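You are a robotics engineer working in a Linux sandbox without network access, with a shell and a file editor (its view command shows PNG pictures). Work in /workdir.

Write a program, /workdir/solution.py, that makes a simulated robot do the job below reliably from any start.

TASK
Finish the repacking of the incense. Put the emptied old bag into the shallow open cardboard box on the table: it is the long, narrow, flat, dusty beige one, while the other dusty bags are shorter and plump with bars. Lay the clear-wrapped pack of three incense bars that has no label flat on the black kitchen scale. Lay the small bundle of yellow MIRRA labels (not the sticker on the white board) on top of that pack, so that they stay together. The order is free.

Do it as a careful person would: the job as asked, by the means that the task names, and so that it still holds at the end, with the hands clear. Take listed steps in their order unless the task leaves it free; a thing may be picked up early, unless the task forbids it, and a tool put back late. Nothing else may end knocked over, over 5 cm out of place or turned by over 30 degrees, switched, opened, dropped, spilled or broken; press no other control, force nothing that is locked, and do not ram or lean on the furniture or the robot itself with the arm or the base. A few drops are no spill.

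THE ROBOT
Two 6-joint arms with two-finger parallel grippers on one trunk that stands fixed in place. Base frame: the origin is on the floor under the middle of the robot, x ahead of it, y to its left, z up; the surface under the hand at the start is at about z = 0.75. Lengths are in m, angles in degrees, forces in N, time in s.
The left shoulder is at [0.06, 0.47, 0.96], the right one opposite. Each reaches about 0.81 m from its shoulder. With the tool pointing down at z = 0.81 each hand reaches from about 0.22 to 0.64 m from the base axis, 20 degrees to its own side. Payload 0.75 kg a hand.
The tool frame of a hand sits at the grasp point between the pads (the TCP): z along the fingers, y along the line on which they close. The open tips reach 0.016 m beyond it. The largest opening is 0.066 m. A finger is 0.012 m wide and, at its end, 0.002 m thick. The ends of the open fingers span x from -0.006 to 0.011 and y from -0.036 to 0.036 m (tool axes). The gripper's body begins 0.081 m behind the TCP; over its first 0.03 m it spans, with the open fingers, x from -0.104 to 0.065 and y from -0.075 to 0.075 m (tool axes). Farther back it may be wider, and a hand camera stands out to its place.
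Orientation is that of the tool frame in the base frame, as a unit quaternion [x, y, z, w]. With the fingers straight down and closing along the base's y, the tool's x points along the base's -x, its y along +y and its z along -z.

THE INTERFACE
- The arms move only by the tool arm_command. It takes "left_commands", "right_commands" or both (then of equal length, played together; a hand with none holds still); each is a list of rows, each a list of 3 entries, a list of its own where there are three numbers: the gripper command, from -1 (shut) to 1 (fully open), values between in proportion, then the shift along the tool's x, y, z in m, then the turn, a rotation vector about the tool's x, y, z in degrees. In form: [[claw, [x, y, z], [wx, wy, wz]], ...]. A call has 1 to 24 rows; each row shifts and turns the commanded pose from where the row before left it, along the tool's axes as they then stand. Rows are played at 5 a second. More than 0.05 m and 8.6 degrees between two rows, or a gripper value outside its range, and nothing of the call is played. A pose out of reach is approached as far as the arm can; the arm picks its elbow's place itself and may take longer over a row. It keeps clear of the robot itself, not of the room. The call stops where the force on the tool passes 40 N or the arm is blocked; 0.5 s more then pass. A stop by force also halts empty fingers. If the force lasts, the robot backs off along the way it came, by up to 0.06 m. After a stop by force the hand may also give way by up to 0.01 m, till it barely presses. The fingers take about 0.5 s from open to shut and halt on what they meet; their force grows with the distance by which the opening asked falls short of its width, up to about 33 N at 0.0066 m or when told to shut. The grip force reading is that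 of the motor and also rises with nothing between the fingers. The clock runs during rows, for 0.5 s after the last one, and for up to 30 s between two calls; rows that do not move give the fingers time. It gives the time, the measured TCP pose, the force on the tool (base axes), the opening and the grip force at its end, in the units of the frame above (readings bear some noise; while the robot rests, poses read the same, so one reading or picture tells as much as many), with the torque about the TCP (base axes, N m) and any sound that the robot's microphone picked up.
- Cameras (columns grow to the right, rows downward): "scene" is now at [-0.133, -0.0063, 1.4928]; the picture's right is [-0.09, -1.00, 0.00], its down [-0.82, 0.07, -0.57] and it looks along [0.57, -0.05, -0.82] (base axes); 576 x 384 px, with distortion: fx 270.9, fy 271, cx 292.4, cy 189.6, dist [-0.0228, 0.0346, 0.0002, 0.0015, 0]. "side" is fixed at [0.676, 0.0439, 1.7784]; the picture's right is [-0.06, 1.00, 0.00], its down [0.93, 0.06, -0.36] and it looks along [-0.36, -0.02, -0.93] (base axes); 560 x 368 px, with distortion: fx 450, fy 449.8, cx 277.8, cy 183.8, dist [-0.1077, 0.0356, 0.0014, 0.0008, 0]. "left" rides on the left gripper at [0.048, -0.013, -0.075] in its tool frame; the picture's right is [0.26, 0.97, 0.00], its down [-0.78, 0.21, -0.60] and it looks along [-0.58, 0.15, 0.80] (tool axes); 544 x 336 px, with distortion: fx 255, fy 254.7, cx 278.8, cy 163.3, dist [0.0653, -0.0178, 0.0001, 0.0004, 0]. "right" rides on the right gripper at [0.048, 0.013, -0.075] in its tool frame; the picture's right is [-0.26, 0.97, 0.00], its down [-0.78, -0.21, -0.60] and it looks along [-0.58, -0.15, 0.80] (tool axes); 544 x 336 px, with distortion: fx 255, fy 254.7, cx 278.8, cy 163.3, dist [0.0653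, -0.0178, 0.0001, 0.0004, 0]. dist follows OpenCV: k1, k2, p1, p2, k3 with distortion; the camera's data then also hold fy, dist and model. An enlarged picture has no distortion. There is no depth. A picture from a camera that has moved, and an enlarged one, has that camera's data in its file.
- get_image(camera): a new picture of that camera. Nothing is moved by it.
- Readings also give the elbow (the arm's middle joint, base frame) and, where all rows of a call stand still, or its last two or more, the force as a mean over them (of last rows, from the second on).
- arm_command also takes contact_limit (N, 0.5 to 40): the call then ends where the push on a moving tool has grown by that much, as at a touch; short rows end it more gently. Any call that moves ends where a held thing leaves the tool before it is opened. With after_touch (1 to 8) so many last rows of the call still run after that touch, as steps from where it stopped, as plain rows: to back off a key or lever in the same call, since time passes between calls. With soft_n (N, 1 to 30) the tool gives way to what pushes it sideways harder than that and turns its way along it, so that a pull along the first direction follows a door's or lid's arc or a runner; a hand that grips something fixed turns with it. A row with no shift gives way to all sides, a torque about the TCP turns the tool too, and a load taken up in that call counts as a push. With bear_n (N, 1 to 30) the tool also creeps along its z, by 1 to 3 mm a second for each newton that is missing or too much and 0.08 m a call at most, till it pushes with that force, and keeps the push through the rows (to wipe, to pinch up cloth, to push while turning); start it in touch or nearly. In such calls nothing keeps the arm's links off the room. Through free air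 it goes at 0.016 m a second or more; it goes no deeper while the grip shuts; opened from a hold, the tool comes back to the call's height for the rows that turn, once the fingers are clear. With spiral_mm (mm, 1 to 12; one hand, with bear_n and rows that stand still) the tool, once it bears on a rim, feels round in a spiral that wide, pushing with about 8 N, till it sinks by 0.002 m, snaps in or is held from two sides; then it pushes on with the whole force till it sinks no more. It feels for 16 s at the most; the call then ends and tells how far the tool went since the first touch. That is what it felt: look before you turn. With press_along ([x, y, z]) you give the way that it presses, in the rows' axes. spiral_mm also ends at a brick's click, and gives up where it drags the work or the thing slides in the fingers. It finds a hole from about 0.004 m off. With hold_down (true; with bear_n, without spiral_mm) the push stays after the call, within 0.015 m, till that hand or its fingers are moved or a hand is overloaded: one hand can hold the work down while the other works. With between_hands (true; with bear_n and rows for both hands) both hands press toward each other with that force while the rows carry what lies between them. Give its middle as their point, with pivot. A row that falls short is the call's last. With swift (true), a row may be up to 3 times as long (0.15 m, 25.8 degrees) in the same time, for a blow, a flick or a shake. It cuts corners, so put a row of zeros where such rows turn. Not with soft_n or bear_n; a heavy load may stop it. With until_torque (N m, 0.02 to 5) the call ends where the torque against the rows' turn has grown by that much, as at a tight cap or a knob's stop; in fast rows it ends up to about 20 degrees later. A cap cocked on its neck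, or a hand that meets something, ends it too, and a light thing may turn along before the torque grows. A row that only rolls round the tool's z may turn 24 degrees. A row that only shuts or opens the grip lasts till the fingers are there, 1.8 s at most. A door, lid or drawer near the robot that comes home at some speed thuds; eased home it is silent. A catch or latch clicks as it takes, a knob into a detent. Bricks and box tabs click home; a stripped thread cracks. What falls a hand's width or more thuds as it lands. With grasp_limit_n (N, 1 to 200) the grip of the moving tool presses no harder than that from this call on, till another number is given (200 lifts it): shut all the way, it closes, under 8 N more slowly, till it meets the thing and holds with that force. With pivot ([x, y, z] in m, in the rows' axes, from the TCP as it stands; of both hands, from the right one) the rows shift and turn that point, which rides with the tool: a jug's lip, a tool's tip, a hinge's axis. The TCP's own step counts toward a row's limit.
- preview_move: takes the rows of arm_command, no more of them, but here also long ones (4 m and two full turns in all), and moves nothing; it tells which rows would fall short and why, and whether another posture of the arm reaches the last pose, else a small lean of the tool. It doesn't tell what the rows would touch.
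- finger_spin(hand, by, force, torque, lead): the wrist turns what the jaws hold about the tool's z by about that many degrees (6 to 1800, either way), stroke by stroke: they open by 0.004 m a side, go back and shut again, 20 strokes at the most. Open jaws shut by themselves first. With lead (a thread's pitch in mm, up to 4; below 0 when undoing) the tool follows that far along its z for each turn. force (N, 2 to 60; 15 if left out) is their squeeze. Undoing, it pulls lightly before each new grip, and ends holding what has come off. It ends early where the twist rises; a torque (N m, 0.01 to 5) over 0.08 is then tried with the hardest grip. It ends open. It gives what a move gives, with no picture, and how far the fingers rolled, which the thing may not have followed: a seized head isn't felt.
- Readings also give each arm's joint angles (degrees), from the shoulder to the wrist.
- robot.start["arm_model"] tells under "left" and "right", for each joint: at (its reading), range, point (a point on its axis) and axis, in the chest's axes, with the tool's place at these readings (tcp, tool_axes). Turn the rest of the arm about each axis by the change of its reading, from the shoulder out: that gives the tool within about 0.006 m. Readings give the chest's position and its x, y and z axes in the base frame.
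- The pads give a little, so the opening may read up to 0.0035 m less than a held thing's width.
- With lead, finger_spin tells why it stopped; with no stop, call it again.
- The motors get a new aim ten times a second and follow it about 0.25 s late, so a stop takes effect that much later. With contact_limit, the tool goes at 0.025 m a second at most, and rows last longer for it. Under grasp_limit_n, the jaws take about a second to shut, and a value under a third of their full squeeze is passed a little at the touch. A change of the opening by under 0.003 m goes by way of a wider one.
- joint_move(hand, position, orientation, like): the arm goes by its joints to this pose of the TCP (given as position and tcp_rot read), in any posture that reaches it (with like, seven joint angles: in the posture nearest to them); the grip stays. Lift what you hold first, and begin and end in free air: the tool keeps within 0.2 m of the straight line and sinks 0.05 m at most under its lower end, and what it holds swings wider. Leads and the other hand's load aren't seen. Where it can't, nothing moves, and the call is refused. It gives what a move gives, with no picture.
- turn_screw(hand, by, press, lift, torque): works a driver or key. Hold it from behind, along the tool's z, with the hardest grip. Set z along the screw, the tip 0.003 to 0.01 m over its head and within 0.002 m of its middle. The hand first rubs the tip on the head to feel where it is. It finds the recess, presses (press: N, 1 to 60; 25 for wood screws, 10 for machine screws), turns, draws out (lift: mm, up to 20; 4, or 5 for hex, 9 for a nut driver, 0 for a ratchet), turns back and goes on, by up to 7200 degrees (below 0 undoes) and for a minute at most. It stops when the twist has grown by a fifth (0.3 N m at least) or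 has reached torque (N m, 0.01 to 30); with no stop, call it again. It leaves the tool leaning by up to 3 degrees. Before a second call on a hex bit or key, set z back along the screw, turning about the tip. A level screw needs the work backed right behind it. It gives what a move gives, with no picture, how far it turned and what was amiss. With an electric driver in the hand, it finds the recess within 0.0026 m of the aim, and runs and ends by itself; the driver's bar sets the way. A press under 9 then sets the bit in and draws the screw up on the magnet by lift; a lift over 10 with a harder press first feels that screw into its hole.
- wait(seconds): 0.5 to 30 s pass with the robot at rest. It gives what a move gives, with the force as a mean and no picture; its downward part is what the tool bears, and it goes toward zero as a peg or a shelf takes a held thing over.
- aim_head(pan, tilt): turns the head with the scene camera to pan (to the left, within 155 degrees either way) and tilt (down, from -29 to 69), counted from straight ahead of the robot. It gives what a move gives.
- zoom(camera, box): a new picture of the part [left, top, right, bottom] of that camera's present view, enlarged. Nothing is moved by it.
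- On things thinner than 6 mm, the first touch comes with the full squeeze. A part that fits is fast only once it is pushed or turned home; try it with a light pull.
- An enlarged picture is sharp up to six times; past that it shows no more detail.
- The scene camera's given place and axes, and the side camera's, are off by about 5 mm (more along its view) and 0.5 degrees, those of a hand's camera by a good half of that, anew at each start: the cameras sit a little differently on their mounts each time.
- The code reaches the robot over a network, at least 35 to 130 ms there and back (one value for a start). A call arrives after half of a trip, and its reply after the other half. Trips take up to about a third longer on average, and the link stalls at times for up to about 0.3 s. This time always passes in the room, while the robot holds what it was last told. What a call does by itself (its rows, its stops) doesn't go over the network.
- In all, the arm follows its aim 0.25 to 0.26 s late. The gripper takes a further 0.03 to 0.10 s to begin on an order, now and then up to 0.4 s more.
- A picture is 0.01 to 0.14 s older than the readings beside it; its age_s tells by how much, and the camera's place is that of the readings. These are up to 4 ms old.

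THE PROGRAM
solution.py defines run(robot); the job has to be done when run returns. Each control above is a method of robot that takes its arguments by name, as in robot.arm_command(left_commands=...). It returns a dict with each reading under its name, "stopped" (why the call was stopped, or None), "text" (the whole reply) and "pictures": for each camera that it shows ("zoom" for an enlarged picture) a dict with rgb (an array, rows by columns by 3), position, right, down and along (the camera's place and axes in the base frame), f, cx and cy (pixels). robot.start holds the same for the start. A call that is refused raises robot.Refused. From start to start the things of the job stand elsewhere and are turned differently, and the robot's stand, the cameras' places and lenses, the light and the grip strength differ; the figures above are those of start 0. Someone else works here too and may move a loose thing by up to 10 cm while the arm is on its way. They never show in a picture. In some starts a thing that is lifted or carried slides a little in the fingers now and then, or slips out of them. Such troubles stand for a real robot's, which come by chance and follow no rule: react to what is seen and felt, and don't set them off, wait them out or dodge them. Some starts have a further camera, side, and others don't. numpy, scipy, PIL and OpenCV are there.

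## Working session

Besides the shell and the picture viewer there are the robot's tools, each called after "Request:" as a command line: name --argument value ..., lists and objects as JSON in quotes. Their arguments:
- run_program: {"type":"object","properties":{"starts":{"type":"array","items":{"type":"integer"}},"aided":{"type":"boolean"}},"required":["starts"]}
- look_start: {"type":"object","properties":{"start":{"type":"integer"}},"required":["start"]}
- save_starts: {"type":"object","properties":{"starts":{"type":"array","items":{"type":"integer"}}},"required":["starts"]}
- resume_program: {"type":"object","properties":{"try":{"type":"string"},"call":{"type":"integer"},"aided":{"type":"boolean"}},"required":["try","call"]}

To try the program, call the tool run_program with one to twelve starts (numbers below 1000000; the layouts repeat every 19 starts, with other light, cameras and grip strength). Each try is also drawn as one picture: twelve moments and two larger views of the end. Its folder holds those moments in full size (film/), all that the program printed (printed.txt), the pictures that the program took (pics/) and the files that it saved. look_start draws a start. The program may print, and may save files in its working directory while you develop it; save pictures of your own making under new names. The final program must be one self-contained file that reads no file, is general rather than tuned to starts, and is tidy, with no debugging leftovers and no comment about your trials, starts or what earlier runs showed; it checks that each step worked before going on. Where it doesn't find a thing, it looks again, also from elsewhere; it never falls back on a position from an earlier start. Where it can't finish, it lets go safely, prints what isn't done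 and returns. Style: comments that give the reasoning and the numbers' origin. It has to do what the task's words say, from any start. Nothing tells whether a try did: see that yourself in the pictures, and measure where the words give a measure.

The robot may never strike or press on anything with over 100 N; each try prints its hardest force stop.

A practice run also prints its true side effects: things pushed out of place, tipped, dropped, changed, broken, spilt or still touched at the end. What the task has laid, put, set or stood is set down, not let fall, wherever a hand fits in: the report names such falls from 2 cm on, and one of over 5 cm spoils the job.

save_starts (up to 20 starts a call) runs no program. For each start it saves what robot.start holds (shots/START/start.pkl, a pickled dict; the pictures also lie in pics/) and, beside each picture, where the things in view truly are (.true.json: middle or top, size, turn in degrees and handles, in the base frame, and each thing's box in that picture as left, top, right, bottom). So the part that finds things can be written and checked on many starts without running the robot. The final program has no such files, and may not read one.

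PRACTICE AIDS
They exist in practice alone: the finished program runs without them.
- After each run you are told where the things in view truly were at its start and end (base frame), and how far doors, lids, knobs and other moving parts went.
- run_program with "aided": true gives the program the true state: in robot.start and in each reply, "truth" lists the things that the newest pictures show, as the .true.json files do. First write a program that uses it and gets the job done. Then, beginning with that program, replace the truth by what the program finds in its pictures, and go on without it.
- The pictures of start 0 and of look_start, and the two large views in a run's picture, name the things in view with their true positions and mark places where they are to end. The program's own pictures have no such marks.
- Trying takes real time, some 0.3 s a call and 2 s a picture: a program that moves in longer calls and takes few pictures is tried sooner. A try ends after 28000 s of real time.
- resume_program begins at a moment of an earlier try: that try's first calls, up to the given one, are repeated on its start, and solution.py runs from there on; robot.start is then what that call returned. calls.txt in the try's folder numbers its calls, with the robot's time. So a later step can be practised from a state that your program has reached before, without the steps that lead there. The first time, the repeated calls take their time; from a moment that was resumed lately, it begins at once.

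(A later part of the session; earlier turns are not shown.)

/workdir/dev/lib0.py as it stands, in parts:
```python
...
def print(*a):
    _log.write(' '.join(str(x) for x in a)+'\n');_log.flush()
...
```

```bash
cd /workdir; cat > dev/brief.py <<'E'
import sys,re
for d in sys.argv[1:]:
    print('==',d);last={}
    for l in open(d+'/log.txt'):
        l=l.rstrip()
        m=re.match(r'\s+(empty dusty bag|dusty pino bag|open order box|label slip) (\[.*?\])',l)
        if m:
            if last.get(m[1])!=m[2]:print('   ',m[1].split()[1],m[2],end='');last[m[1]]=m[2]
        elif re.match(r'\w+\s+t=',l):
            if l.startswith(('land','jaw')) or not l.endswith('stop='):print('\n ',re.sub(r'rerr=\[.*?\]','',re.sub(r'\s+',' ',l))[:150],end='')
        else:print('\n',l[:100],end='')
    print()
E
python3 dev/brief.py $(ls -dv runs/007*)
```

```text
== runs/007_start5

 side
 side 23
  land t=8.7 p=[0.5617 0.0608 0.7701] err=[ 1.6504 -5.2 17.0739]  F=[-6.9 6.2 13.8] gap=0.0483 gf=0.1 stop=
    nominal z 0.769 got 0.7701
  jaw t=15.3 p=[0.5636 0.0623 0.7705] err=[ 3.5504 -3.7 9.4739]  F=[ 9.5 -10.1 7.5] gap=0.0018 gf=7.3 stop=
 shut    dusty [0.521, 0.032, 0.756]    pino [0.702, 0.051, 0.757]    order [0.418, 0.226, 0.787]
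 side    dusty [0.511, 0.059, 0.756]    pino [0.689, 0.056, 0.757]    order [0.417, 0.226, 0.787]
 up    dusty [0.533, 0.091, 0.805]    pino [0.665, 0.086, 0.773]    order [0.41, 0.237, 0.788]
== runs/007_start6

 fwd
 fwd 23
  land t=9.0 p=[0.5603 0.0619 0.7698] err=[ 0.2504 -4.1 16.7739]  F=[-18.1 14.2 15.1] gap=0.0478 gf=0.1 stop=
    nominal z 0.769 got 0.7698
  jaw t=11.3 p=[0.5628 0.0621 0.7703] err=[ 2.7504 -3.9 9.2739]  F=[ 9.2 -9.9 7.4] gap=0.0018 gf=31.8 stop=
 shut    dusty [0.512, 0.049, 0.757]    pino [0.703, 0.049, 0.757]    order [0.418, 0.226, 0.787]
 fwd    dusty [0.536, 0.061, 0.759]    pino [0.716, 0.049, 0.757]
 side    dusty [0.536, 0.109, 0.757]    pino [0.709, 0.065, 0.758]    order [0.405, 0.244, 0.788]
== runs/007_start7

 jerk
 jerk 0
  land t=9.3 p=[0.4077 0.051 0.7643] err=[ 1.2 -4. 14.3]  F=[-3.4 4.1 14.5] gap=0.0495 gf=2.4 stop=
    nominal z 0.766 got 0.7643
  jaw t=11.5 p=[0.4091 0.0529 0.7642] err=[ 2.6 -2.1 6.2]  F=[-0.3 0.3 5.5] gap=0.0017 gf=33.3 stop=
 shut    dusty [0.504, 0.066, 0.757]    pino [0.704, 0.049, 0.757]    order [0.418, 0.226, 0.787]
 slack    dusty [0.519, 0.071, 0.771]    pino [0.703, 0.049, 0.757]
 jerk    dusty [0.378, 0.067, 0.763]    pino [0.572, 0.041, 0.757]
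== runs/007_start8

 pinch2
 -33.41515985781801 29 60.308616147374096 22
 hover    dusty [0.504, 0.116, 0.756]    pino [0.705, 0.099, 0.757]    order [0.418, 0.276, 0.787]
  land t=9.8 p=[0.6391 0.0873 0.7825] err=[ 4.7496 -3.7676 16.1732]  F=[-12.8 8.2 8.9] gap=0.0 gf=25.6 stop=
    nominal z 0.7823 got 0.7825
  land t=11.6 p=[0.3908 0.1063 0.7682] err=[ 3.6207 2.4931 17.2444]  F=[-11.1 -20.4 12.3] gap=0.0401 gf=0.0 stop=
    nominal z 0.769 got 0.7682
 pinned    dusty [0.507, 0.109, 0.755]    pino [0.707, 0.097, 0.757]
  jaw t=17.7 p=[0.3906 0.1085 0.7682] err=[ 3.4207 4.6931 17.2444]  F=[-2.5 -5.5 9.6] gap=0.0017 gf=2.8 stop=
 pinched    dusty [0.503, 0.101, 0.756]    pino [0.704, 0.099, 0.758]
 pull    dusty [0.483, 0.088, 0.758]    pino [0.687, 0.099, 0.758]
  go t=22.3 p=[0.3115 0.09 0.7739] err=[ 4.3207 -3.8069 -17.0556]  F=[ -7.4 -17.7 2.1] gap=0.0009 gf=0.0 stop=stopped in row 4 (right hand): the held th
 pull    dusty [0.486, 0.078, 0.759]    pino [0.684, 0.099, 0.757]
 pull    dusty [0.484, 0.079, 0.757]    pino [0.682, 0.1, 0.757]
== runs/007_start9

 pinch2
 -36.72713437107875 38 58.02394409502653 10
 hover    dusty [0.504, 0.066, 0.756]    pino [0.705, 0.049, 0.757]    order [0.418, 0.226, 0.787]
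  land t=8.7 p=[0.6329 0.0448 0.8863] err=[ 0.2162 2.0874 119.9196]  F=[ 2.9 -1.4 5.3] gap=0.0002 gf=23.2 stop=
    nominal z 0.7824 got 0.8863
  land t=10.5 p=[0.3922 0.0608 0.7676] err=[ 3.3675 4.0684 17.9329]  F=[-12.2 -19.7 12.5] gap=0.04 gf=0.0 stop=
    nominal z 0.7677 got 0.7676
 pinned    dusty [0.505, 0.068, 0.755]
  jaw t=16.7 p=[0.3919 0.0646 0.7681] err=[ 3.0675 7.8684 18.4329]  F=[ 2.1 4.3 12.4] gap=0.0023 gf=4.2 stop=
 pinched    dusty [0.488, 0.061, 0.755]    pino [0.686, 0.048, 0.757]
 pull    dusty [0.451, 0.054, 0.755]    pino [0.65, 0.041, 0.757]
 pull    dusty [0.412, 0.048, 0.756]    pino [0.611, 0.036, 0.757]
 pull    dusty [0.385, 0.048, 0.756]    pino [0.584, 0.036, 0.757]
== runs/007_start10

 drag2
 -36.66351307610209 38 58.07271628965369 10
 hover    dusty [0.504, 0.067, 0.756]    pino [0.705, 0.049, 0.757]    order [0.418, 0.226, 0.787]
  land t=8.7 p=[0.6351 0.0443 0.8826] err=[ 2.4214 0.5944 116.2196]  F=[ 7.3 -4.7 4.2] gap=0.0 gf=21.8 stop=
    nominal z 0.7824 got 0.8826
  land t=10.4 p=[0.3924 0.0624 0.7676] err=[ 3.5673 4.6685 17.9329]  F=[ -8.7 -13.7 13.5] gap=0.0002 gf=21.8 stop=
    nominal z 0.7677 got 0.7676
 pinned    dusty [0.505, 0.068, 0.755]
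 pull    dusty [0.475, 0.063, 0.754]    pino [0.678, 0.047, 0.757]    pino [0.677, 0.047, 0.757]
 pull    dusty [0.436, 0.058, 0.754]    pino [0.638, 0.041, 0.757]
 pull    dusty [0.407, 0.057, 0.754]    pino [0.61, 0.039, 0.757]    pino [0.609, 0.039, 0.757]
== runs/007_start11

 push2
 -39.95581253723284 37 58.07271628965369 10
 hover    dusty [0.504, 0.067, 0.756]    pino [0.705, 0.049, 0.757]    order [0.418, 0.226, 0.787]
  land t=8.3 p=[0.5775 0.0359 0.8803] err=[ -0.6494 -0.0015 120.9019]  F=[-3.5 3.1 4.3] gap=0.0002 gf=25.7 stop=
    nominal z 0.7694 got 0.8803
  land t=10.1 p=[0.3929 0.0635 0.7697] err=[ 4.0673 5.7685 20.0329]  F=[ -7.1 -10.9 13.3] gap=0.0003 gf=24.8 stop=
    nominal z 0.7677 got 0.7697
 pinned    dusty [0.505, 0.068, 0.755]
 pushed
 pull    dusty [0.479, 0.068, 0.754]    pino [0.68, 0.049, 0.757]
== runs/007_start12

 spread
 spread 28
  land t=8.7 p=[0.6879 0.2292 0.7701] err=[ 5.2042 -3.1336 20.8821]  F=[-19.4 9.6 15.5] gap=0.0 gf=23.3 stop=
    nominal z 0.7692 got 0.7701
 pin    dusty [0.559, 0.229, 0.755]    pino [0.756, 0.199, 0.758]
 spread    dusty [0.565, 0.233, 0.756]    pino [0.758, 0.196, 0.758]
 spread    dusty [0.569, 0.219, 0.757]    pino [0.758, 0.18, 0.758]
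 end    dusty [0.559, 0.208, 0.756]    order [0.468, 0.376, 0.787]
== runs/007_start13

 jerkup
 jerkup 23
  land t=8.4 p=[0.56 0.0612 0.7703] err=[-0.0496 -4.8 17.2739]  F=[-18.8 16.1 15.3] gap=0.0481 gf=0.0 stop=
    nominal z 0.769 got 0.7703
  jaw t=11.0 p=[0.5625 0.0627 0.7704] err=[ 2.4504 -3.3 9.3739]  F=[ 6.1 -6.1 6.2] gap=0.002 gf=33.4 stop=
 shut    dusty [0.512, 0.048, 0.757]    pino [0.702, 0.051, 0.757]    order [0.418, 0.226, 0.787]
  go t=12.9 p=[0.5535 0.0872 0.8234] err=[ -6.5496 1.2 -112.6261]  F=[ 11.2 -10.8 2.8] gap=0.002 gf=33.0 stop=stopped in row 1 (left hand): the force on
 jerk    dusty [0.501, 0.08, 0.796]    pino [0.674, 0.064, 0.766]    pino [0.674, 0.064, 0.765]
== runs/007_start14

 spread
 spread 51
  land t=8.9 p=[0.6372 0.0773 0.7872] err=[10.061 -4.7469 38.6531]  F=[-15.3 14.7 25. ] gap=0.0 gf=26.2 stop=
    nominal z 0.7685 got 0.7872
 pin    dusty [0.504, 0.066, 0.756]    pino [0.705, 0.049, 0.757]
 spread
 spread
 end    order [0.408, 0.218, 0.787]
== runs/007_start15

 drag2
 -31.270862173828675 43 56.701259555632305 30
 hover    dusty [0.554, 0.116, 0.756]    pino [0.755, 0.099, 0.757]    order [0.456, 0.272, 0.787]
  land t=9.3 p=[0.6817 0.0915 0.7789] err=[ 0.464 -1.2152 12.6964]  F=[ 1. -1.6 6.9] gap=0.0004 gf=16.2 stop=
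    nominal z 0.7822 got 0.7789
  land t=11.1 p=[0.4422 0.1052 0.7707] err=[ 6.4034 3.077 19.3436]  F=[-12.2 -18.9 12.3] gap=0.0 gf=16.1 stop=
    nominal z 0.7694 got 0.7707
 pinned    dusty [0.557, 0.113, 0.755]    pino [0.757, 0.098, 0.757]
 pull    dusty [0.536, 0.098, 0.755]    pino [0.739, 0.109, 0.759]    pino [0.738, 0.109, 0.759]
 pull    dusty [0.524, 0.086, 0.755]    pino [0.725, 0.108, 0.758]
 pull    dusty [0.482, 0.1, 0.754]    pino [0.683, 0.107, 0.757]
== runs/007_start16

 jerkside
 jerkside 38
  land t=8.6 p=[0.609 0.0606 0.7745] err=[ 2.8806 -5.4 21.1196]  F=[-15.9 12.4 16.9] gap=0.0488 gf=0.1 stop=
    nominal z 0.7694 got 0.7745
  jaw t=10.6 p=[0.6088 0.0605 0.7743] err=[ 2.6806 -5.5 12.9196]  F=[ 10.3 -12.2 7.8] gap=0.0016 gf=26.3 stop=
 shut    dusty [0.557, 0.062, 0.759]    pino [0.754, 0.049, 0.757]    order [0.469, 0.228, 0.787]
 jerk    dusty [0.418, 0.066, 0.772]    pino [0.611, 0.055, 0.76]    order [0.466, 0.23, 0.787]
```

```bash
cd /workdir; ls; ls dev runs; cat dev/lib0.py; cat dev/e4.py
```

```text
dev
pics
runs
shots
solution.py
start0
dev:
brief.py
e1.py
e2.py
e3.py
e4.py
last.sh
lib0.py
list.py
m0.png
m18.png
m9.png
sheet.png
sheet.py

runs:
002_start0
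003_start0
004_start0
005_start0
006_start1
006_start2
006_start3
006_start4
007_start10
007_start11
007_start12
007_start13
007_start14
007_start15
007_start16
007_start5
007_start6
007_start7
007_start8
007_start9
import numpy as np, time, json, pickle
from scipy.spatial.transform import Rotation as Ro
np.set_printoptions(precision=4,suppress=True,linewidth=200)
def rot(heading,tilt=0.):
    h=np.radians(heading);a=np.radians(tilt)
    y=np.array([-np.sin(h),np.cos(h),0]);z=np.array([np.sin(a)*np.cos(h),np.sin(a)*np.sin(h),-np.cos(a)])
    return np.c_[np.cross(y,z),y,z]
class Arm:
    def __init__(s,robot,h):
        s.robot=robot;s.h=h;s.take(robot.start);s.cp=s.p.copy();s.cR=s.R.copy();s.grip=min(1,s.gap/0.033-1)
        if s.gap<0.055 and robot.start[h+'_grasp_force']>3: s.grip=-1
    def take(s,r):
        s.r=r;s.p=np.array(r[s.h+'_position']);s.R=Ro.from_quat(r[s.h+'_tcp_rot']).as_matrix();s.gap=r[s.h+'_finger_gap'];s.F=np.array(r[s.h+'_contact_force'])
    def rows(s,p,R,step=0.04,turn=7,n=None):
        rv=Ro.from_matrix(s.cR.T@R).as_rotvec(degrees=True)
        if n is None:n=int(max(1,np.ceil(np.linalg.norm(p-s.cp)/step),np.ceil(np.linalg.norm(rv)/turn)))
        out=[];d=(p-s.cp)/n;dR=Ro.from_rotvec(rv/n,degrees=True).as_matrix()
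        for i in range(n):
            out.append([float(s.grip),(s.cR.T@d).tolist(),(rv/n).tolist()]);s.cp=s.cp+d;s.cR=s.cR@dR
        return out
    def send(s,rows,tag='',**kw):
        for i in range(0,len(rows),24):
            r=s.robot.arm_command(**{s.h+'_commands':rows[i:i+24]},**kw);s.take(r)
            if r['stopped']:break
        print(f"{tag:10s} t={r['time']} p={s.p} err={(s.p-s.cp)*1000} rerr={Ro.from_matrix(s.R@s.cR.T).as_rotvec(degrees=True).round(1)} F={s.F} gap={s.gap} gf={r[s.h+'_grasp_force']} stop={(r["stopped"] or "")[:60]}")
        return r
    def go(s,p,R=None,step=0.04,turn=7,n=None,tag='go',**kw):
        return s.send(s.rows(np.array(p,float),s.cR if R is None else R,step,turn,n),tag,**kw)
    def jaw(s,g,n=1,**kw):
        s.grip=g;return s.send([[float(g),[0,0,0],[0,0,0]]]*n,'jaw',**kw)
    def sync(s): s.cp=s.p.copy()
def T(r,name):
    for t in r['truth']:
        if t['name']==name:return t
def proj(pic,P):
    d=np.array(P)-pic['position'];z=d@pic['along']
    return np.array([pic['cx']+pic['f']*(d@pic['right'])/z,pic['cy']+pic['f']*(d@pic['down'])/z])
def zoom_at(robot,cam,pic,P,k):
    u,v=proj(pic,P);H,W=pic['rgb'].shape[:2];w=W/k/2;h=H/k/2
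    u=np.clip(u,w,W-w);v=np.clip(v,h,H-h)
    return robot.zoom(camera=cam,box=[int(u-w),int(v-h),int(u+w),int(v+h)])
def rep(r,names=('empty dusty bag','label slip','dusty pino bag','open order box')):
    for n in names:
        t=T(r,n)
        if t:print('    ',n,t['centre'],t.get('corners','') if 'bag' in n else t.get('lies_open',t.get('yaw')),t.get('top_z'))
def touch(A,z=0.74,lim=4):
    r=A.go([A.cp[0],A.cp[1],z],step=0.004,contact_limit=lim,tag='touch')
    if r['stopped']:A.cp[2]=A.p[2]
    return r
SH={'left':np.array([0.06,0.47,0.96]),'right':np.array([0.06,-0.47,0.96])}
def need_tilt(h,tip,heading,reach=0.585):
    for a in range(0,60):
        R=rot(heading,a)
        if np.linalg.norm(np.array(tip)-0.216*R[:,2]-SH[h])<reach:return a
    return 60
def both(robot,L,Rr,pl,Rl,pr,RR,n):
    r=robot.arm_command(left_commands=L.rows(np.array(pl),Rl,n=n),right_commands=Rr.rows(np.array(pr),RR,n=n));L.take(r);Rr.take(r)
def survey(robot):
    robot.aim_head(pan=0,tilt=50)
    sc=robot.get_image(camera='scene')['pictures']['scene'];f=sc['f']
    rs=[zoom_at(robot,'scene',sc,[0.47,0.03,0.75],480/f)]
    for x in (0.37,0.62):
        for y in (0.3,0.0,-0.3):
            rs.append(zoom_at(robot,'scene',sc,[x,y,0.75],1250/f))
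    tr={}
    for r in rs:
        for t in r['truth']:tr.setdefault(t['name'],t)
    json.dump(tr,open('truth.json','w'))
    return sc,{'truth':list(tr.values())}
_log=open('log.txt','w')
def print(*a):
    _log.write(' '.join(str(x) for x in a)+'\n');_log.flush()
def tcp_for(tip,R):
    """TCP such that lowest edge of the fingertips is at tip"""
    p=np.array(tip,float)-0.016*R[:,2]-0.0025*R[:,0];p[2]+=0.0085*abs(R[2,0]);return p
def land(A,p,extra=0.008):
    rows=A.rows(p+[0,0,0.012],A.cR,step=0.04)+A.rows(p-[0,0,0.008+extra],A.cR,n=3)
    r=A.send(rows,'land');print('   nominal z',p[2].round(4),'got',A.p[2]);return r
def run(robot):
    L=Arm(robot,'left');Rr=Arm(robot,'right')
    both(robot,L,Rr,[0.30,0.45,1.08],rot(0),[0.30,-0.45,1.08],rot(0),9)
    sc,tr=survey(robot);sd=robot.start['pictures']['side']
    lab=T(tr,'bundle of mirra labels')['centre']
    V={(0.626,-0.117):'side',(0.561,-0.073):'fwd',(0.545,-0.071):'jerk',(0.46,0.035):'pinch2',(0.622,-0.085):'pinch2',(0.544,-0.059):'drag2',(0.457,-0.076):'push2',
       (0.617,0.122):'spread',(0.59,-0.117):'jerkup',(0.584,-0.116):'spread',(0.638,-0.105):'drag2',(0.63,-0.118):'jerkside'}[tuple(lab[:2])]
    print(V)
    c=np.array(T(tr,'empty dusty bag')['centre']);c[2]=0.75
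    hook=c+[0.116,0.009,0]
    def look(tag,h='left'):
        print(tag)
        r=zoom_at(robot,'scene',sc,hook-[0.05,0,0],3);rep(r,['empty dusty bag','dusty pino bag'])
        r=zoom_at(robot,'side',sd,hook,2.5);rep(r,['dusty pino bag','open order box']);robot.get_image(camera=h)
    def rad(h,p):
        d=np.array(p)-SH[h];return np.degrees(np.arctan2(d[1],d[0]))
    if V in('side','fwd','jerk','jerkup','jerkside'):
        g=c+([-0.10,-0.011,0] if V=='jerk' else [0.06,0.0,0]);hd=0
        a=need_tilt('left',g,hd);R=rot(hd,a);print(V,a)
        L.grip=0.48
        tcp=tcp_for(g,R)
        L.go(tcp+[0,-0.005,0.11],R,step=0.05,turn=8)
        land(L,tcp);robot.get_image(camera='left')
        L.cp;L.go(L.cp+[0,0,0.008],n=1)
        L.jaw(-1,2);look('shut')
        L.go(L.cp+[0,0,0.03],n=1)
        if V=='side':
            L.go(L.cp+[0,0.022,0.0],n=2);look('side')
            L.go(L.cp+[0,0.0,0.05],n=2);L.go(L.cp+[0,0.05,0.02],n=3);look('up')
        if V=='fwd':
            L.go(L.cp+[0.03,0.01,0.0],rot(hd,a+8),n=3);look('fwd')
            L.go(L.cp+[0,0.05,0.0],n=3);look('side')
        if V=='jerk':
            L.go(L.cp+[0.03,0,0.0],n=2);look('slack')
            L.go(L.cp+[-0.15,0,0.0],n=1,swift=True);look('jerk')
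        if V=='jerkup':
            L.go(L.cp+[0,0.02,0.145],n=1,swift=True);look('jerk')
        if V=='jerkside':
            L.go(L.cp+[-0.145,-0.01,0.02],n=1,swift=True);look('jerk')
    elif V=='spread':
        g=hook+[0.018,0.006,0];hd=0
        a=need_tilt('left',g+[0,-0.03,0],hd,0.592);R=rot(hd,a);print(V,a)
        R=Ro.from_rotvec([-5,0,0],degrees=True).as_matrix()@R
        L.grip=-1
        tcp=tcp_for(g,R)
        L.go(tcp+[0,0,0.11],R,step=0.05,turn=8)
        land(L,tcp,0.012);look('pin')
        for k in range(2):
            rows=[]
            for i in range(3):
                L.grip+=0.3;rows+=L.rows(L.cp-R[:,1]*0.3*0.033/2,R,n=1)
            L.send(rows,'spread');look('spread')
        L.go(L.cp+[0,0,0.11],n=3)
        L.go([0.35,0.40,1.0],rot(-10,10),step=0.05);look('end')
    else:
        gl=c+([0.135,-0.028,0.013] if V!='push2' else [0.08,-0.036,0.0]);gr=c+[-0.115,-0.009,0]
        hl=rad('left',gl);hr=rad('right',gr)
        al=need_tilt('left',gl+([0.045,0,0] if V=='push2' else 0),hl,0.592);ar=need_tilt('right',gr,hr);print(hl,al,hr,ar)
        Rl=rot(hl,al);RR=rot(hr,ar);pl=tcp_for(gl,Rl);pr=tcp_for(gr,RR)
        L.grip=-1;Rr.grip=0.2 if V=='pinch2' else -1
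        both(robot,L,Rr,pl+[0,0,0.11],Rl,pr+[0,0,0.11],RR,14);look('hover','right')
        land(L,pl,0.008 if V!='push2' else 0.002);land(Rr,pr,0.01);look('pinned');robot.get_image(camera='right')
        if V=='push2':
            L.go(L.cp+[0.058,0.006,0.008],n=5);look('pushed')
            L.go(L.cp+[-0.02,0,0.12],n=3)
            Rr.go(Rr.cp+[-0.04,0,0],n=3);look('pull','right')
        else:
            if V=='pinch2':
                Rr.jaw(-1,2);Rr.go(Rr.cp+[0,0,0.04],n=1);look('pinched','right')
            Rr.go(Rr.cp+[-0.04,-0.005,0],n=4);look('pull','right')
            Rr.go(Rr.cp+[-0.04,-0.005,0],n=4);look('pull','right')
            L.go(L.cp+[0,0,0.12],n=3)
            Rr.go(Rr.cp+[-0.03,0,0],n=3);look('pull','right')
```

```bash
cd /workdir; ls runs/007_start12 runs/007_start12/pics runs/007_start12/film; cat dev/sheet.py dev/brief.py dev/last.sh; cat runs/007_start12/log.txt | head -80
```

```text
runs/007_start12:
calls.txt
film
film.png
log.txt
pics
printed.txt
solution.py
truth.json

runs/007_start12/film:
00_0s.png
01_0s.png
02_4s.png
03_4s.png
04_4s.png
05_9s.png
06_9s.png
07_15s.png
08_15s.png
09_15s.png
10_16s.png
11_16s.png

runs/007_start12/pics:
000_left.json
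000_left.png
000_right.json
000_right.png
000_scene.json
000_scene.png
000_side.json
000_side.png
003_scene.json
003_scene.png
004_zoom.json
004_zoom.png
005_zoom.json
005_zoom.png
006_zoom.json
006_zoom.png
007_zoom.json
007_zoom.png
008_zoom.json
008_zoom.png
009_zoom.json
009_zoom.png
010_zoom.json
010_zoom.png
013_zoom.json
013_zoom.png
015_zoom.json
015_zoom.png
016_left.json
016_left.png
018_zoom.json
018_zoom.png
019_zoom.json
019_zoom.png
020_left.json
020_left.png
022_zoom.json
022_zoom.png
023_zoom.json
023_zoom.png
024_left.json
024_left.png
028_zoom.json
028_zoom.png
029_zoom.json
029_zoom.png
030_left.json
030_left.png
import sys,glob,cv2,numpy as np,os
def sheet(files,out,cols=3,w=576):
    ims=[]
    for f in files:
        im=cv2.imread(f);h=int(w*2/3);k=min(w/im.shape[1],h/im.shape[0])
        im=cv2.resize(im,None,fx=k,fy=k,interpolation=cv2.INTER_AREA);c=np.zeros((h,w,3),np.uint8);c[:im.shape[0],:im.shape[1]]=im[:h,:w]
        cv2.putText(c,'/'.join(f.split('/')[-3::2]),(3,14),0,0.45,(0,255,255),1);ims.append(c)
    while len(ims)%cols:ims.append(ims[0]*0)
    cv2.imwrite(out,np.vstack([np.hstack(ims[i:i+cols]) for i in range(0,len(ims),cols)]))
if __name__=='__main__':
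    cols=int(sys.argv[1]);w=int(sys.argv[2]);sheet(sys.argv[3:],'/workdir/dev/sheet.png',cols,w)
import sys,re
for d in sys.argv[1:]:
    print('==',d);last={}
    for l in open(d+'/log.txt'):
        l=l.rstrip()
        m=re.match(r'\s+(empty dusty bag|dusty pino bag|open order box|label slip) (\[.*?\])',l)
        if m:
            if last.get(m[1])!=m[2]:print('   ',m[1].split()[1],m[2],end='');last[m[1]]=m[2]
        elif re.match(r'\w+\s+t=',l):
            if l.startswith(('land','jaw')) or not l.endswith('stop='):print('\n ',re.sub(r'rerr=\[.*?\]','',re.sub(r'\s+',' ',l))[:150],end='')
        else:print('\n',l[:100],end='')
    print()
cd /workdir; d=$(ls -d runs/* | tail -1); cat $d/printed.txt | cut -c1-220; python3 dev/sheet.py ${1:-4} ${2:-420} $(ls $d/pics/*.png | grep -v '/000_\|_scene' | head -${3:-16}); date
spread
spread 28
go         t=6.9 p=[0.6794 0.2331 0.8803] err=[-3.2958  0.7664  1.0821] rerr=[-0.   0.6  0.1] F=[-24.4   9.7  -2.4] gap=0.0 gf=22.7 stop=
land       t=8.7 p=[0.6879 0.2292 0.7701] err=[ 5.2042 -3.1336 20.8821] rerr=[-0.7 -1.3  0.2] F=[-19.4   9.6  15.5] gap=0.0 gf=23.3 stop=
   nominal z 0.7692 got 0.7701
pin
     empty dusty bag [0.559, 0.229, 0.755] [[0.706, 0.208, 0.756], [0.708, 0.248, 0.756], [0.407, 0.253, 0.752], [0.407, 0.21, 0.752]] 0.765
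     dusty pino bag [0.756, 0.199, 0.758] [[0.861, 0.184, 0.752], [0.854, 0.24, 0.752], [0.65, 0.205, 0.755], [0.657, 0.167, 0.757]] 0.769
     dusty pino bag [0.756, 0.199, 0.758] [[0.861, 0.184, 0.751], [0.854, 0.24, 0.752], [0.65, 0.205, 0.755], [0.657, 0.167, 0.757]] 0.769
spread     t=10.1 p=[0.6921 0.219  0.7722] err=[ 9.4042  1.4599 21.6878] rerr=[-0.5 -2.2  0.3] F=[-20.6  11.8  14.5] gap=0.0294 gf=0.1 stop=
spread
     empty dusty bag [0.565, 0.233, 0.756] [[0.71, 0.25, 0.757], [0.415, 0.258, 0.755], [0.415, 0.215, 0.751], [0.709, 0.208, 0.752]] 0.766
     dusty pino bag [0.758, 0.196, 0.758] [[0.861, 0.18, 0.75], [0.857, 0.234, 0.757], [0.655, 0.208, 0.756], [0.664, 0.165, 0.755]] 0.77
     dusty pino bag [0.758, 0.196, 0.758] [[0.861, 0.18, 0.75], [0.857, 0.234, 0.757], [0.655, 0.208, 0.756], [0.664, 0.164, 0.755]] 0.77
spread     t=11.5 p=[0.6935 0.2128 0.7726] err=[10.8042 10.0534 20.7935] rerr=[ 0.2 -1.9  0.4] F=[-23.2  16.6  15.2] gap=0.0598 gf=2.7 stop=
spread
     empty dusty bag [0.569, 0.219, 0.757] [[0.708, 0.231, 0.755], [0.421, 0.253, 0.756], [0.418, 0.21, 0.751], [0.708, 0.192, 0.753]] 0.767
     dusty pino bag [0.758, 0.18, 0.758] [[0.862, 0.172, 0.75], [0.855, 0.222, 0.76], [0.658, 0.187, 0.758], [0.667, 0.144, 0.753]] 0.771
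     dusty pino bag [0.758, 0.18, 0.758] [[0.862, 0.172, 0.75], [0.855, 0.222, 0.76], [0.658, 0.187, 0.758], [0.667, 0.144, 0.753]] 0.771
go         t=13.1 p=[0.6757 0.2067 0.8328] err=[ -6.9958   3.9534 -29.0065] rerr=[0.8 2.5 0.1] F=[-3.3  1.8 -7.2] gap=0.0593 gf=0.2 stop=
go         t=15.4 p=[0.3544 0.3965 0.9948] err=[ 4.4 -3.5 -5.2] rerr=[-0.4  0.1 -0.1] F=[10.8 -3.1  0.6] gap=0.0593 gf=0.1 stop=
end
     empty dusty bag [0.559, 0.208, 0.756] [[0.699, 0.227, 0.755], [0.409, 0.235, 0.755], [0.408, 0.192, 0.751], [0.7, 0.187, 0.754]] 0.766
     open order box [0.468, 0.376, 0.787] -89.0 None
```

```bash
cd /workdir; d=runs/007_start12/pics; python3 dev/sheet.py 3 576 $d/013_zoom.png $d/015_zoom.png $d/016_left.png $d/018_zoom.png $d/019_zoom.png $d/020_left.png $d/022_zoom.png $d/023_zoom.png $d/024_left.png $d/028_zoom.png $d/029_zoom.png $d/009_zoom.png
```

```text
(no output)
```

View /workdir/dev/sheet.png

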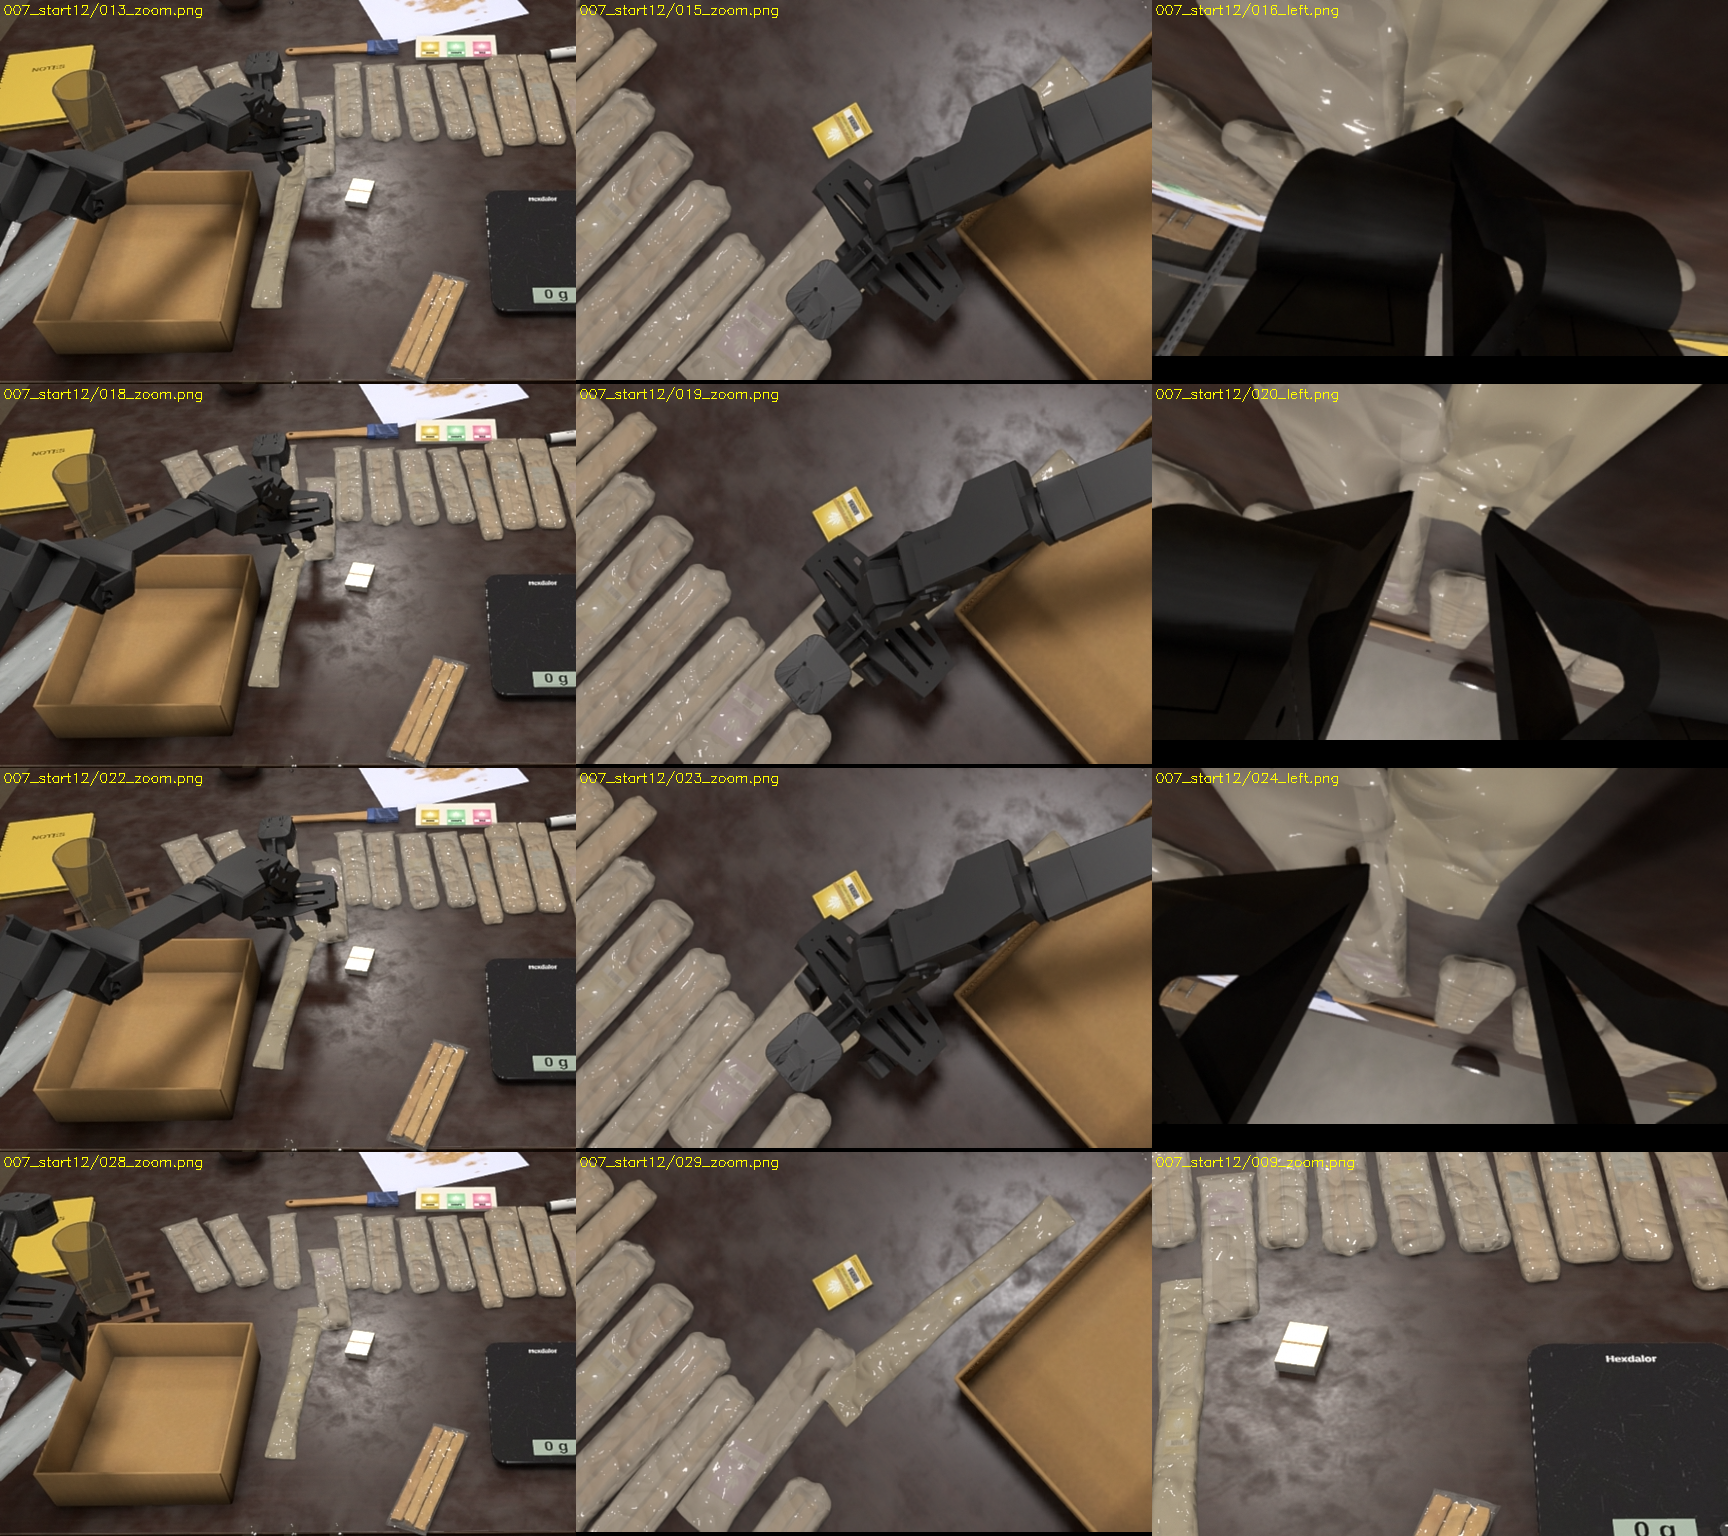

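```bash
cd /workdir; python3 dev/brief.py runs/007_start8 runs/007_start9 runs/007_start15; ls runs/007_start8/pics | grep png | tr '\n' ' '; cat runs/007_start9/calls.txt | cut -c1-300 | sed -n 10,24p
```

```text
== runs/007_start8

 pinch2
 -33.41515985781801 29 60.308616147374096 22
 hover    dusty [0.504, 0.116, 0.756]    pino [0.705, 0.099, 0.757]    order [0.418, 0.276, 0.787]
  land t=9.8 p=[0.6391 0.0873 0.7825] err=[ 4.7496 -3.7676 16.1732]  F=[-12.8 8.2 8.9] gap=0.0 gf=25.6 stop=
    nominal z 0.7823 got 0.7825
  land t=11.6 p=[0.3908 0.1063 0.7682] err=[ 3.6207 2.4931 17.2444]  F=[-11.1 -20.4 12.3] gap=0.0401 gf=0.0 stop=
    nominal z 0.769 got 0.7682
 pinned    dusty [0.507, 0.109, 0.755]    pino [0.707, 0.097, 0.757]
  jaw t=17.7 p=[0.3906 0.1085 0.7682] err=[ 3.4207 4.6931 17.2444]  F=[-2.5 -5.5 9.6] gap=0.0017 gf=2.8 stop=
 pinched    dusty [0.503, 0.101, 0.756]    pino [0.704, 0.099, 0.758]
 pull    dusty [0.483, 0.088, 0.758]    pino [0.687, 0.099, 0.758]
  go t=22.3 p=[0.3115 0.09 0.7739] err=[ 4.3207 -3.8069 -17.0556]  F=[ -7.4 -17.7 2.1] gap=0.0009 gf=0.0 stop=stopped in row 4 (right hand): the held th
 pull    dusty [0.486, 0.078, 0.759]    pino [0.684, 0.099, 0.757]
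 pull    dusty [0.484, 0.079, 0.757]    pino [0.682, 0.1, 0.757]
== runs/007_start9

 pinch2
 -36.72713437107875 38 58.02394409502653 10
 hover    dusty [0.504, 0.066, 0.756]    pino [0.705, 0.049, 0.757]    order [0.418, 0.226, 0.787]
  land t=8.7 p=[0.6329 0.0448 0.8863] err=[ 0.2162 2.0874 119.9196]  F=[ 2.9 -1.4 5.3] gap=0.0002 gf=23.2 stop=
    nominal z 0.7824 got 0.8863
  land t=10.5 p=[0.3922 0.0608 0.7676] err=[ 3.3675 4.0684 17.9329]  F=[-12.2 -19.7 12.5] gap=0.04 gf=0.0 stop=
    nominal z 0.7677 got 0.7676
 pinned    dusty [0.505, 0.068, 0.755]
  jaw t=16.7 p=[0.3919 0.0646 0.7681] err=[ 3.0675 7.8684 18.4329]  F=[ 2.1 4.3 12.4] gap=0.0023 gf=4.2 stop=
 pinched    dusty [0.488, 0.061, 0.755]    pino [0.686, 0.048, 0.757]
 pull    dusty [0.451, 0.054, 0.755]    pino [0.65, 0.041, 0.757]
 pull    dusty [0.412, 0.048, 0.756]    pino [0.611, 0.036, 0.757]
 pull    dusty [0.385, 0.048, 0.756]    pino [0.584, 0.036, 0.757]
== runs/007_start15

 drag2
 -31.270862173828675 43 56.701259555632305 30
 hover    dusty [0.554, 0.116, 0.756]    pino [0.755, 0.099, 0.757]    order [0.456, 0.272, 0.787]
  land t=9.3 p=[0.6817 0.0915 0.7789] err=[ 0.464 -1.2152 12.6964]  F=[ 1. -1.6 6.9] gap=0.0004 gf=16.2 stop=
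    nominal z 0.7822 got 0.7789
  land t=11.1 p=[0.4422 0.1052 0.7707] err=[ 6.4034 3.077 19.3436]  F=[-12.2 -18.9 12.3] gap=0.0 gf=16.1 stop=
    nominal z 0.7694 got 0.7707
 pinned    dusty [0.557, 0.113, 0.755]    pino [0.757, 0.098, 0.757]
 pull    dusty [0.536, 0.098, 0.755]    pino [0.739, 0.109, 0.759]    pino [0.738, 0.109, 0.759]
 pull    dusty [0.524, 0.086, 0.755]    pino [0.725, 0.108, 0.758]
 pull    dusty [0.482, 0.1, 0.754]    pino [0.683, 0.107, 0.757]
000_left.png 000_right.png 000_scene.png 000_side.png 003_scene.png 004_zoom.png 005_zoom.png 006_zoom.png 007_zoom.png 008_zoom.png 009_zoom.png 010_zoom.png 012_zoom.png 013_zoom.png 014_right.png 018_zoom.png 019_zoom.png 020_left.png 021_right.png 025_zoom.png 026_zoom.png 027_right.png 029_zoom.png 030_zoom.png 031_right.png 033_zoom.png 034_zoom.png 035_right.png 039_zoom.png 040_zoom.png 041_right.png 10 4.2 s zoom
11 7.6 s arm_command
12 7.7 s zoom
13 7.8 s zoom
14 7.9 s get_image
15 8.7 s arm_command
16 10.5 s arm_command
17 10.6 s zoom
18 10.7 s zoom
19 10.8 s get_image
20 10.9 s get_image
21 16.7 s arm_command
22 18.0 s arm_command
23 18.1 s zoom
24 18.1 s zoom
```

```bash
cd /workdir; d=runs/007_start8/pics; python3 dev/sheet.py 3 576 $(ls $d/*.png | grep -v '/00[0-9]_\|/010_' | head -15)
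```

```text
Traceback (most recent call last):
  File "/workdir/dev/sheet.py", line 11, in <module>
    cols=int(sys.argv[1]);w=int(sys.argv[2]);sheet(sys.argv[3:],'/workdir/dev/sheet.png',cols,w)
                                             ~~~~~^^^^^^^^^^^^^^^^^^^^^^^^^^^^^^^^^^^^^^^^^^^^^^
  File "/workdir/dev/sheet.py", line 9, in sheet
    cv2.imwrite(out,np.vstack([np.hstack(ims[i:i+cols]) for i in range(0,len(ims),cols)]))
                    ~~~~~~~~~^^^^^^^^^^^^^^^^^^^^^^^^^^^^^^^^^^^^^^^^^^^^^^^^^^^^^^^^^^^^
ValueError: need at least one array to concatenate
```

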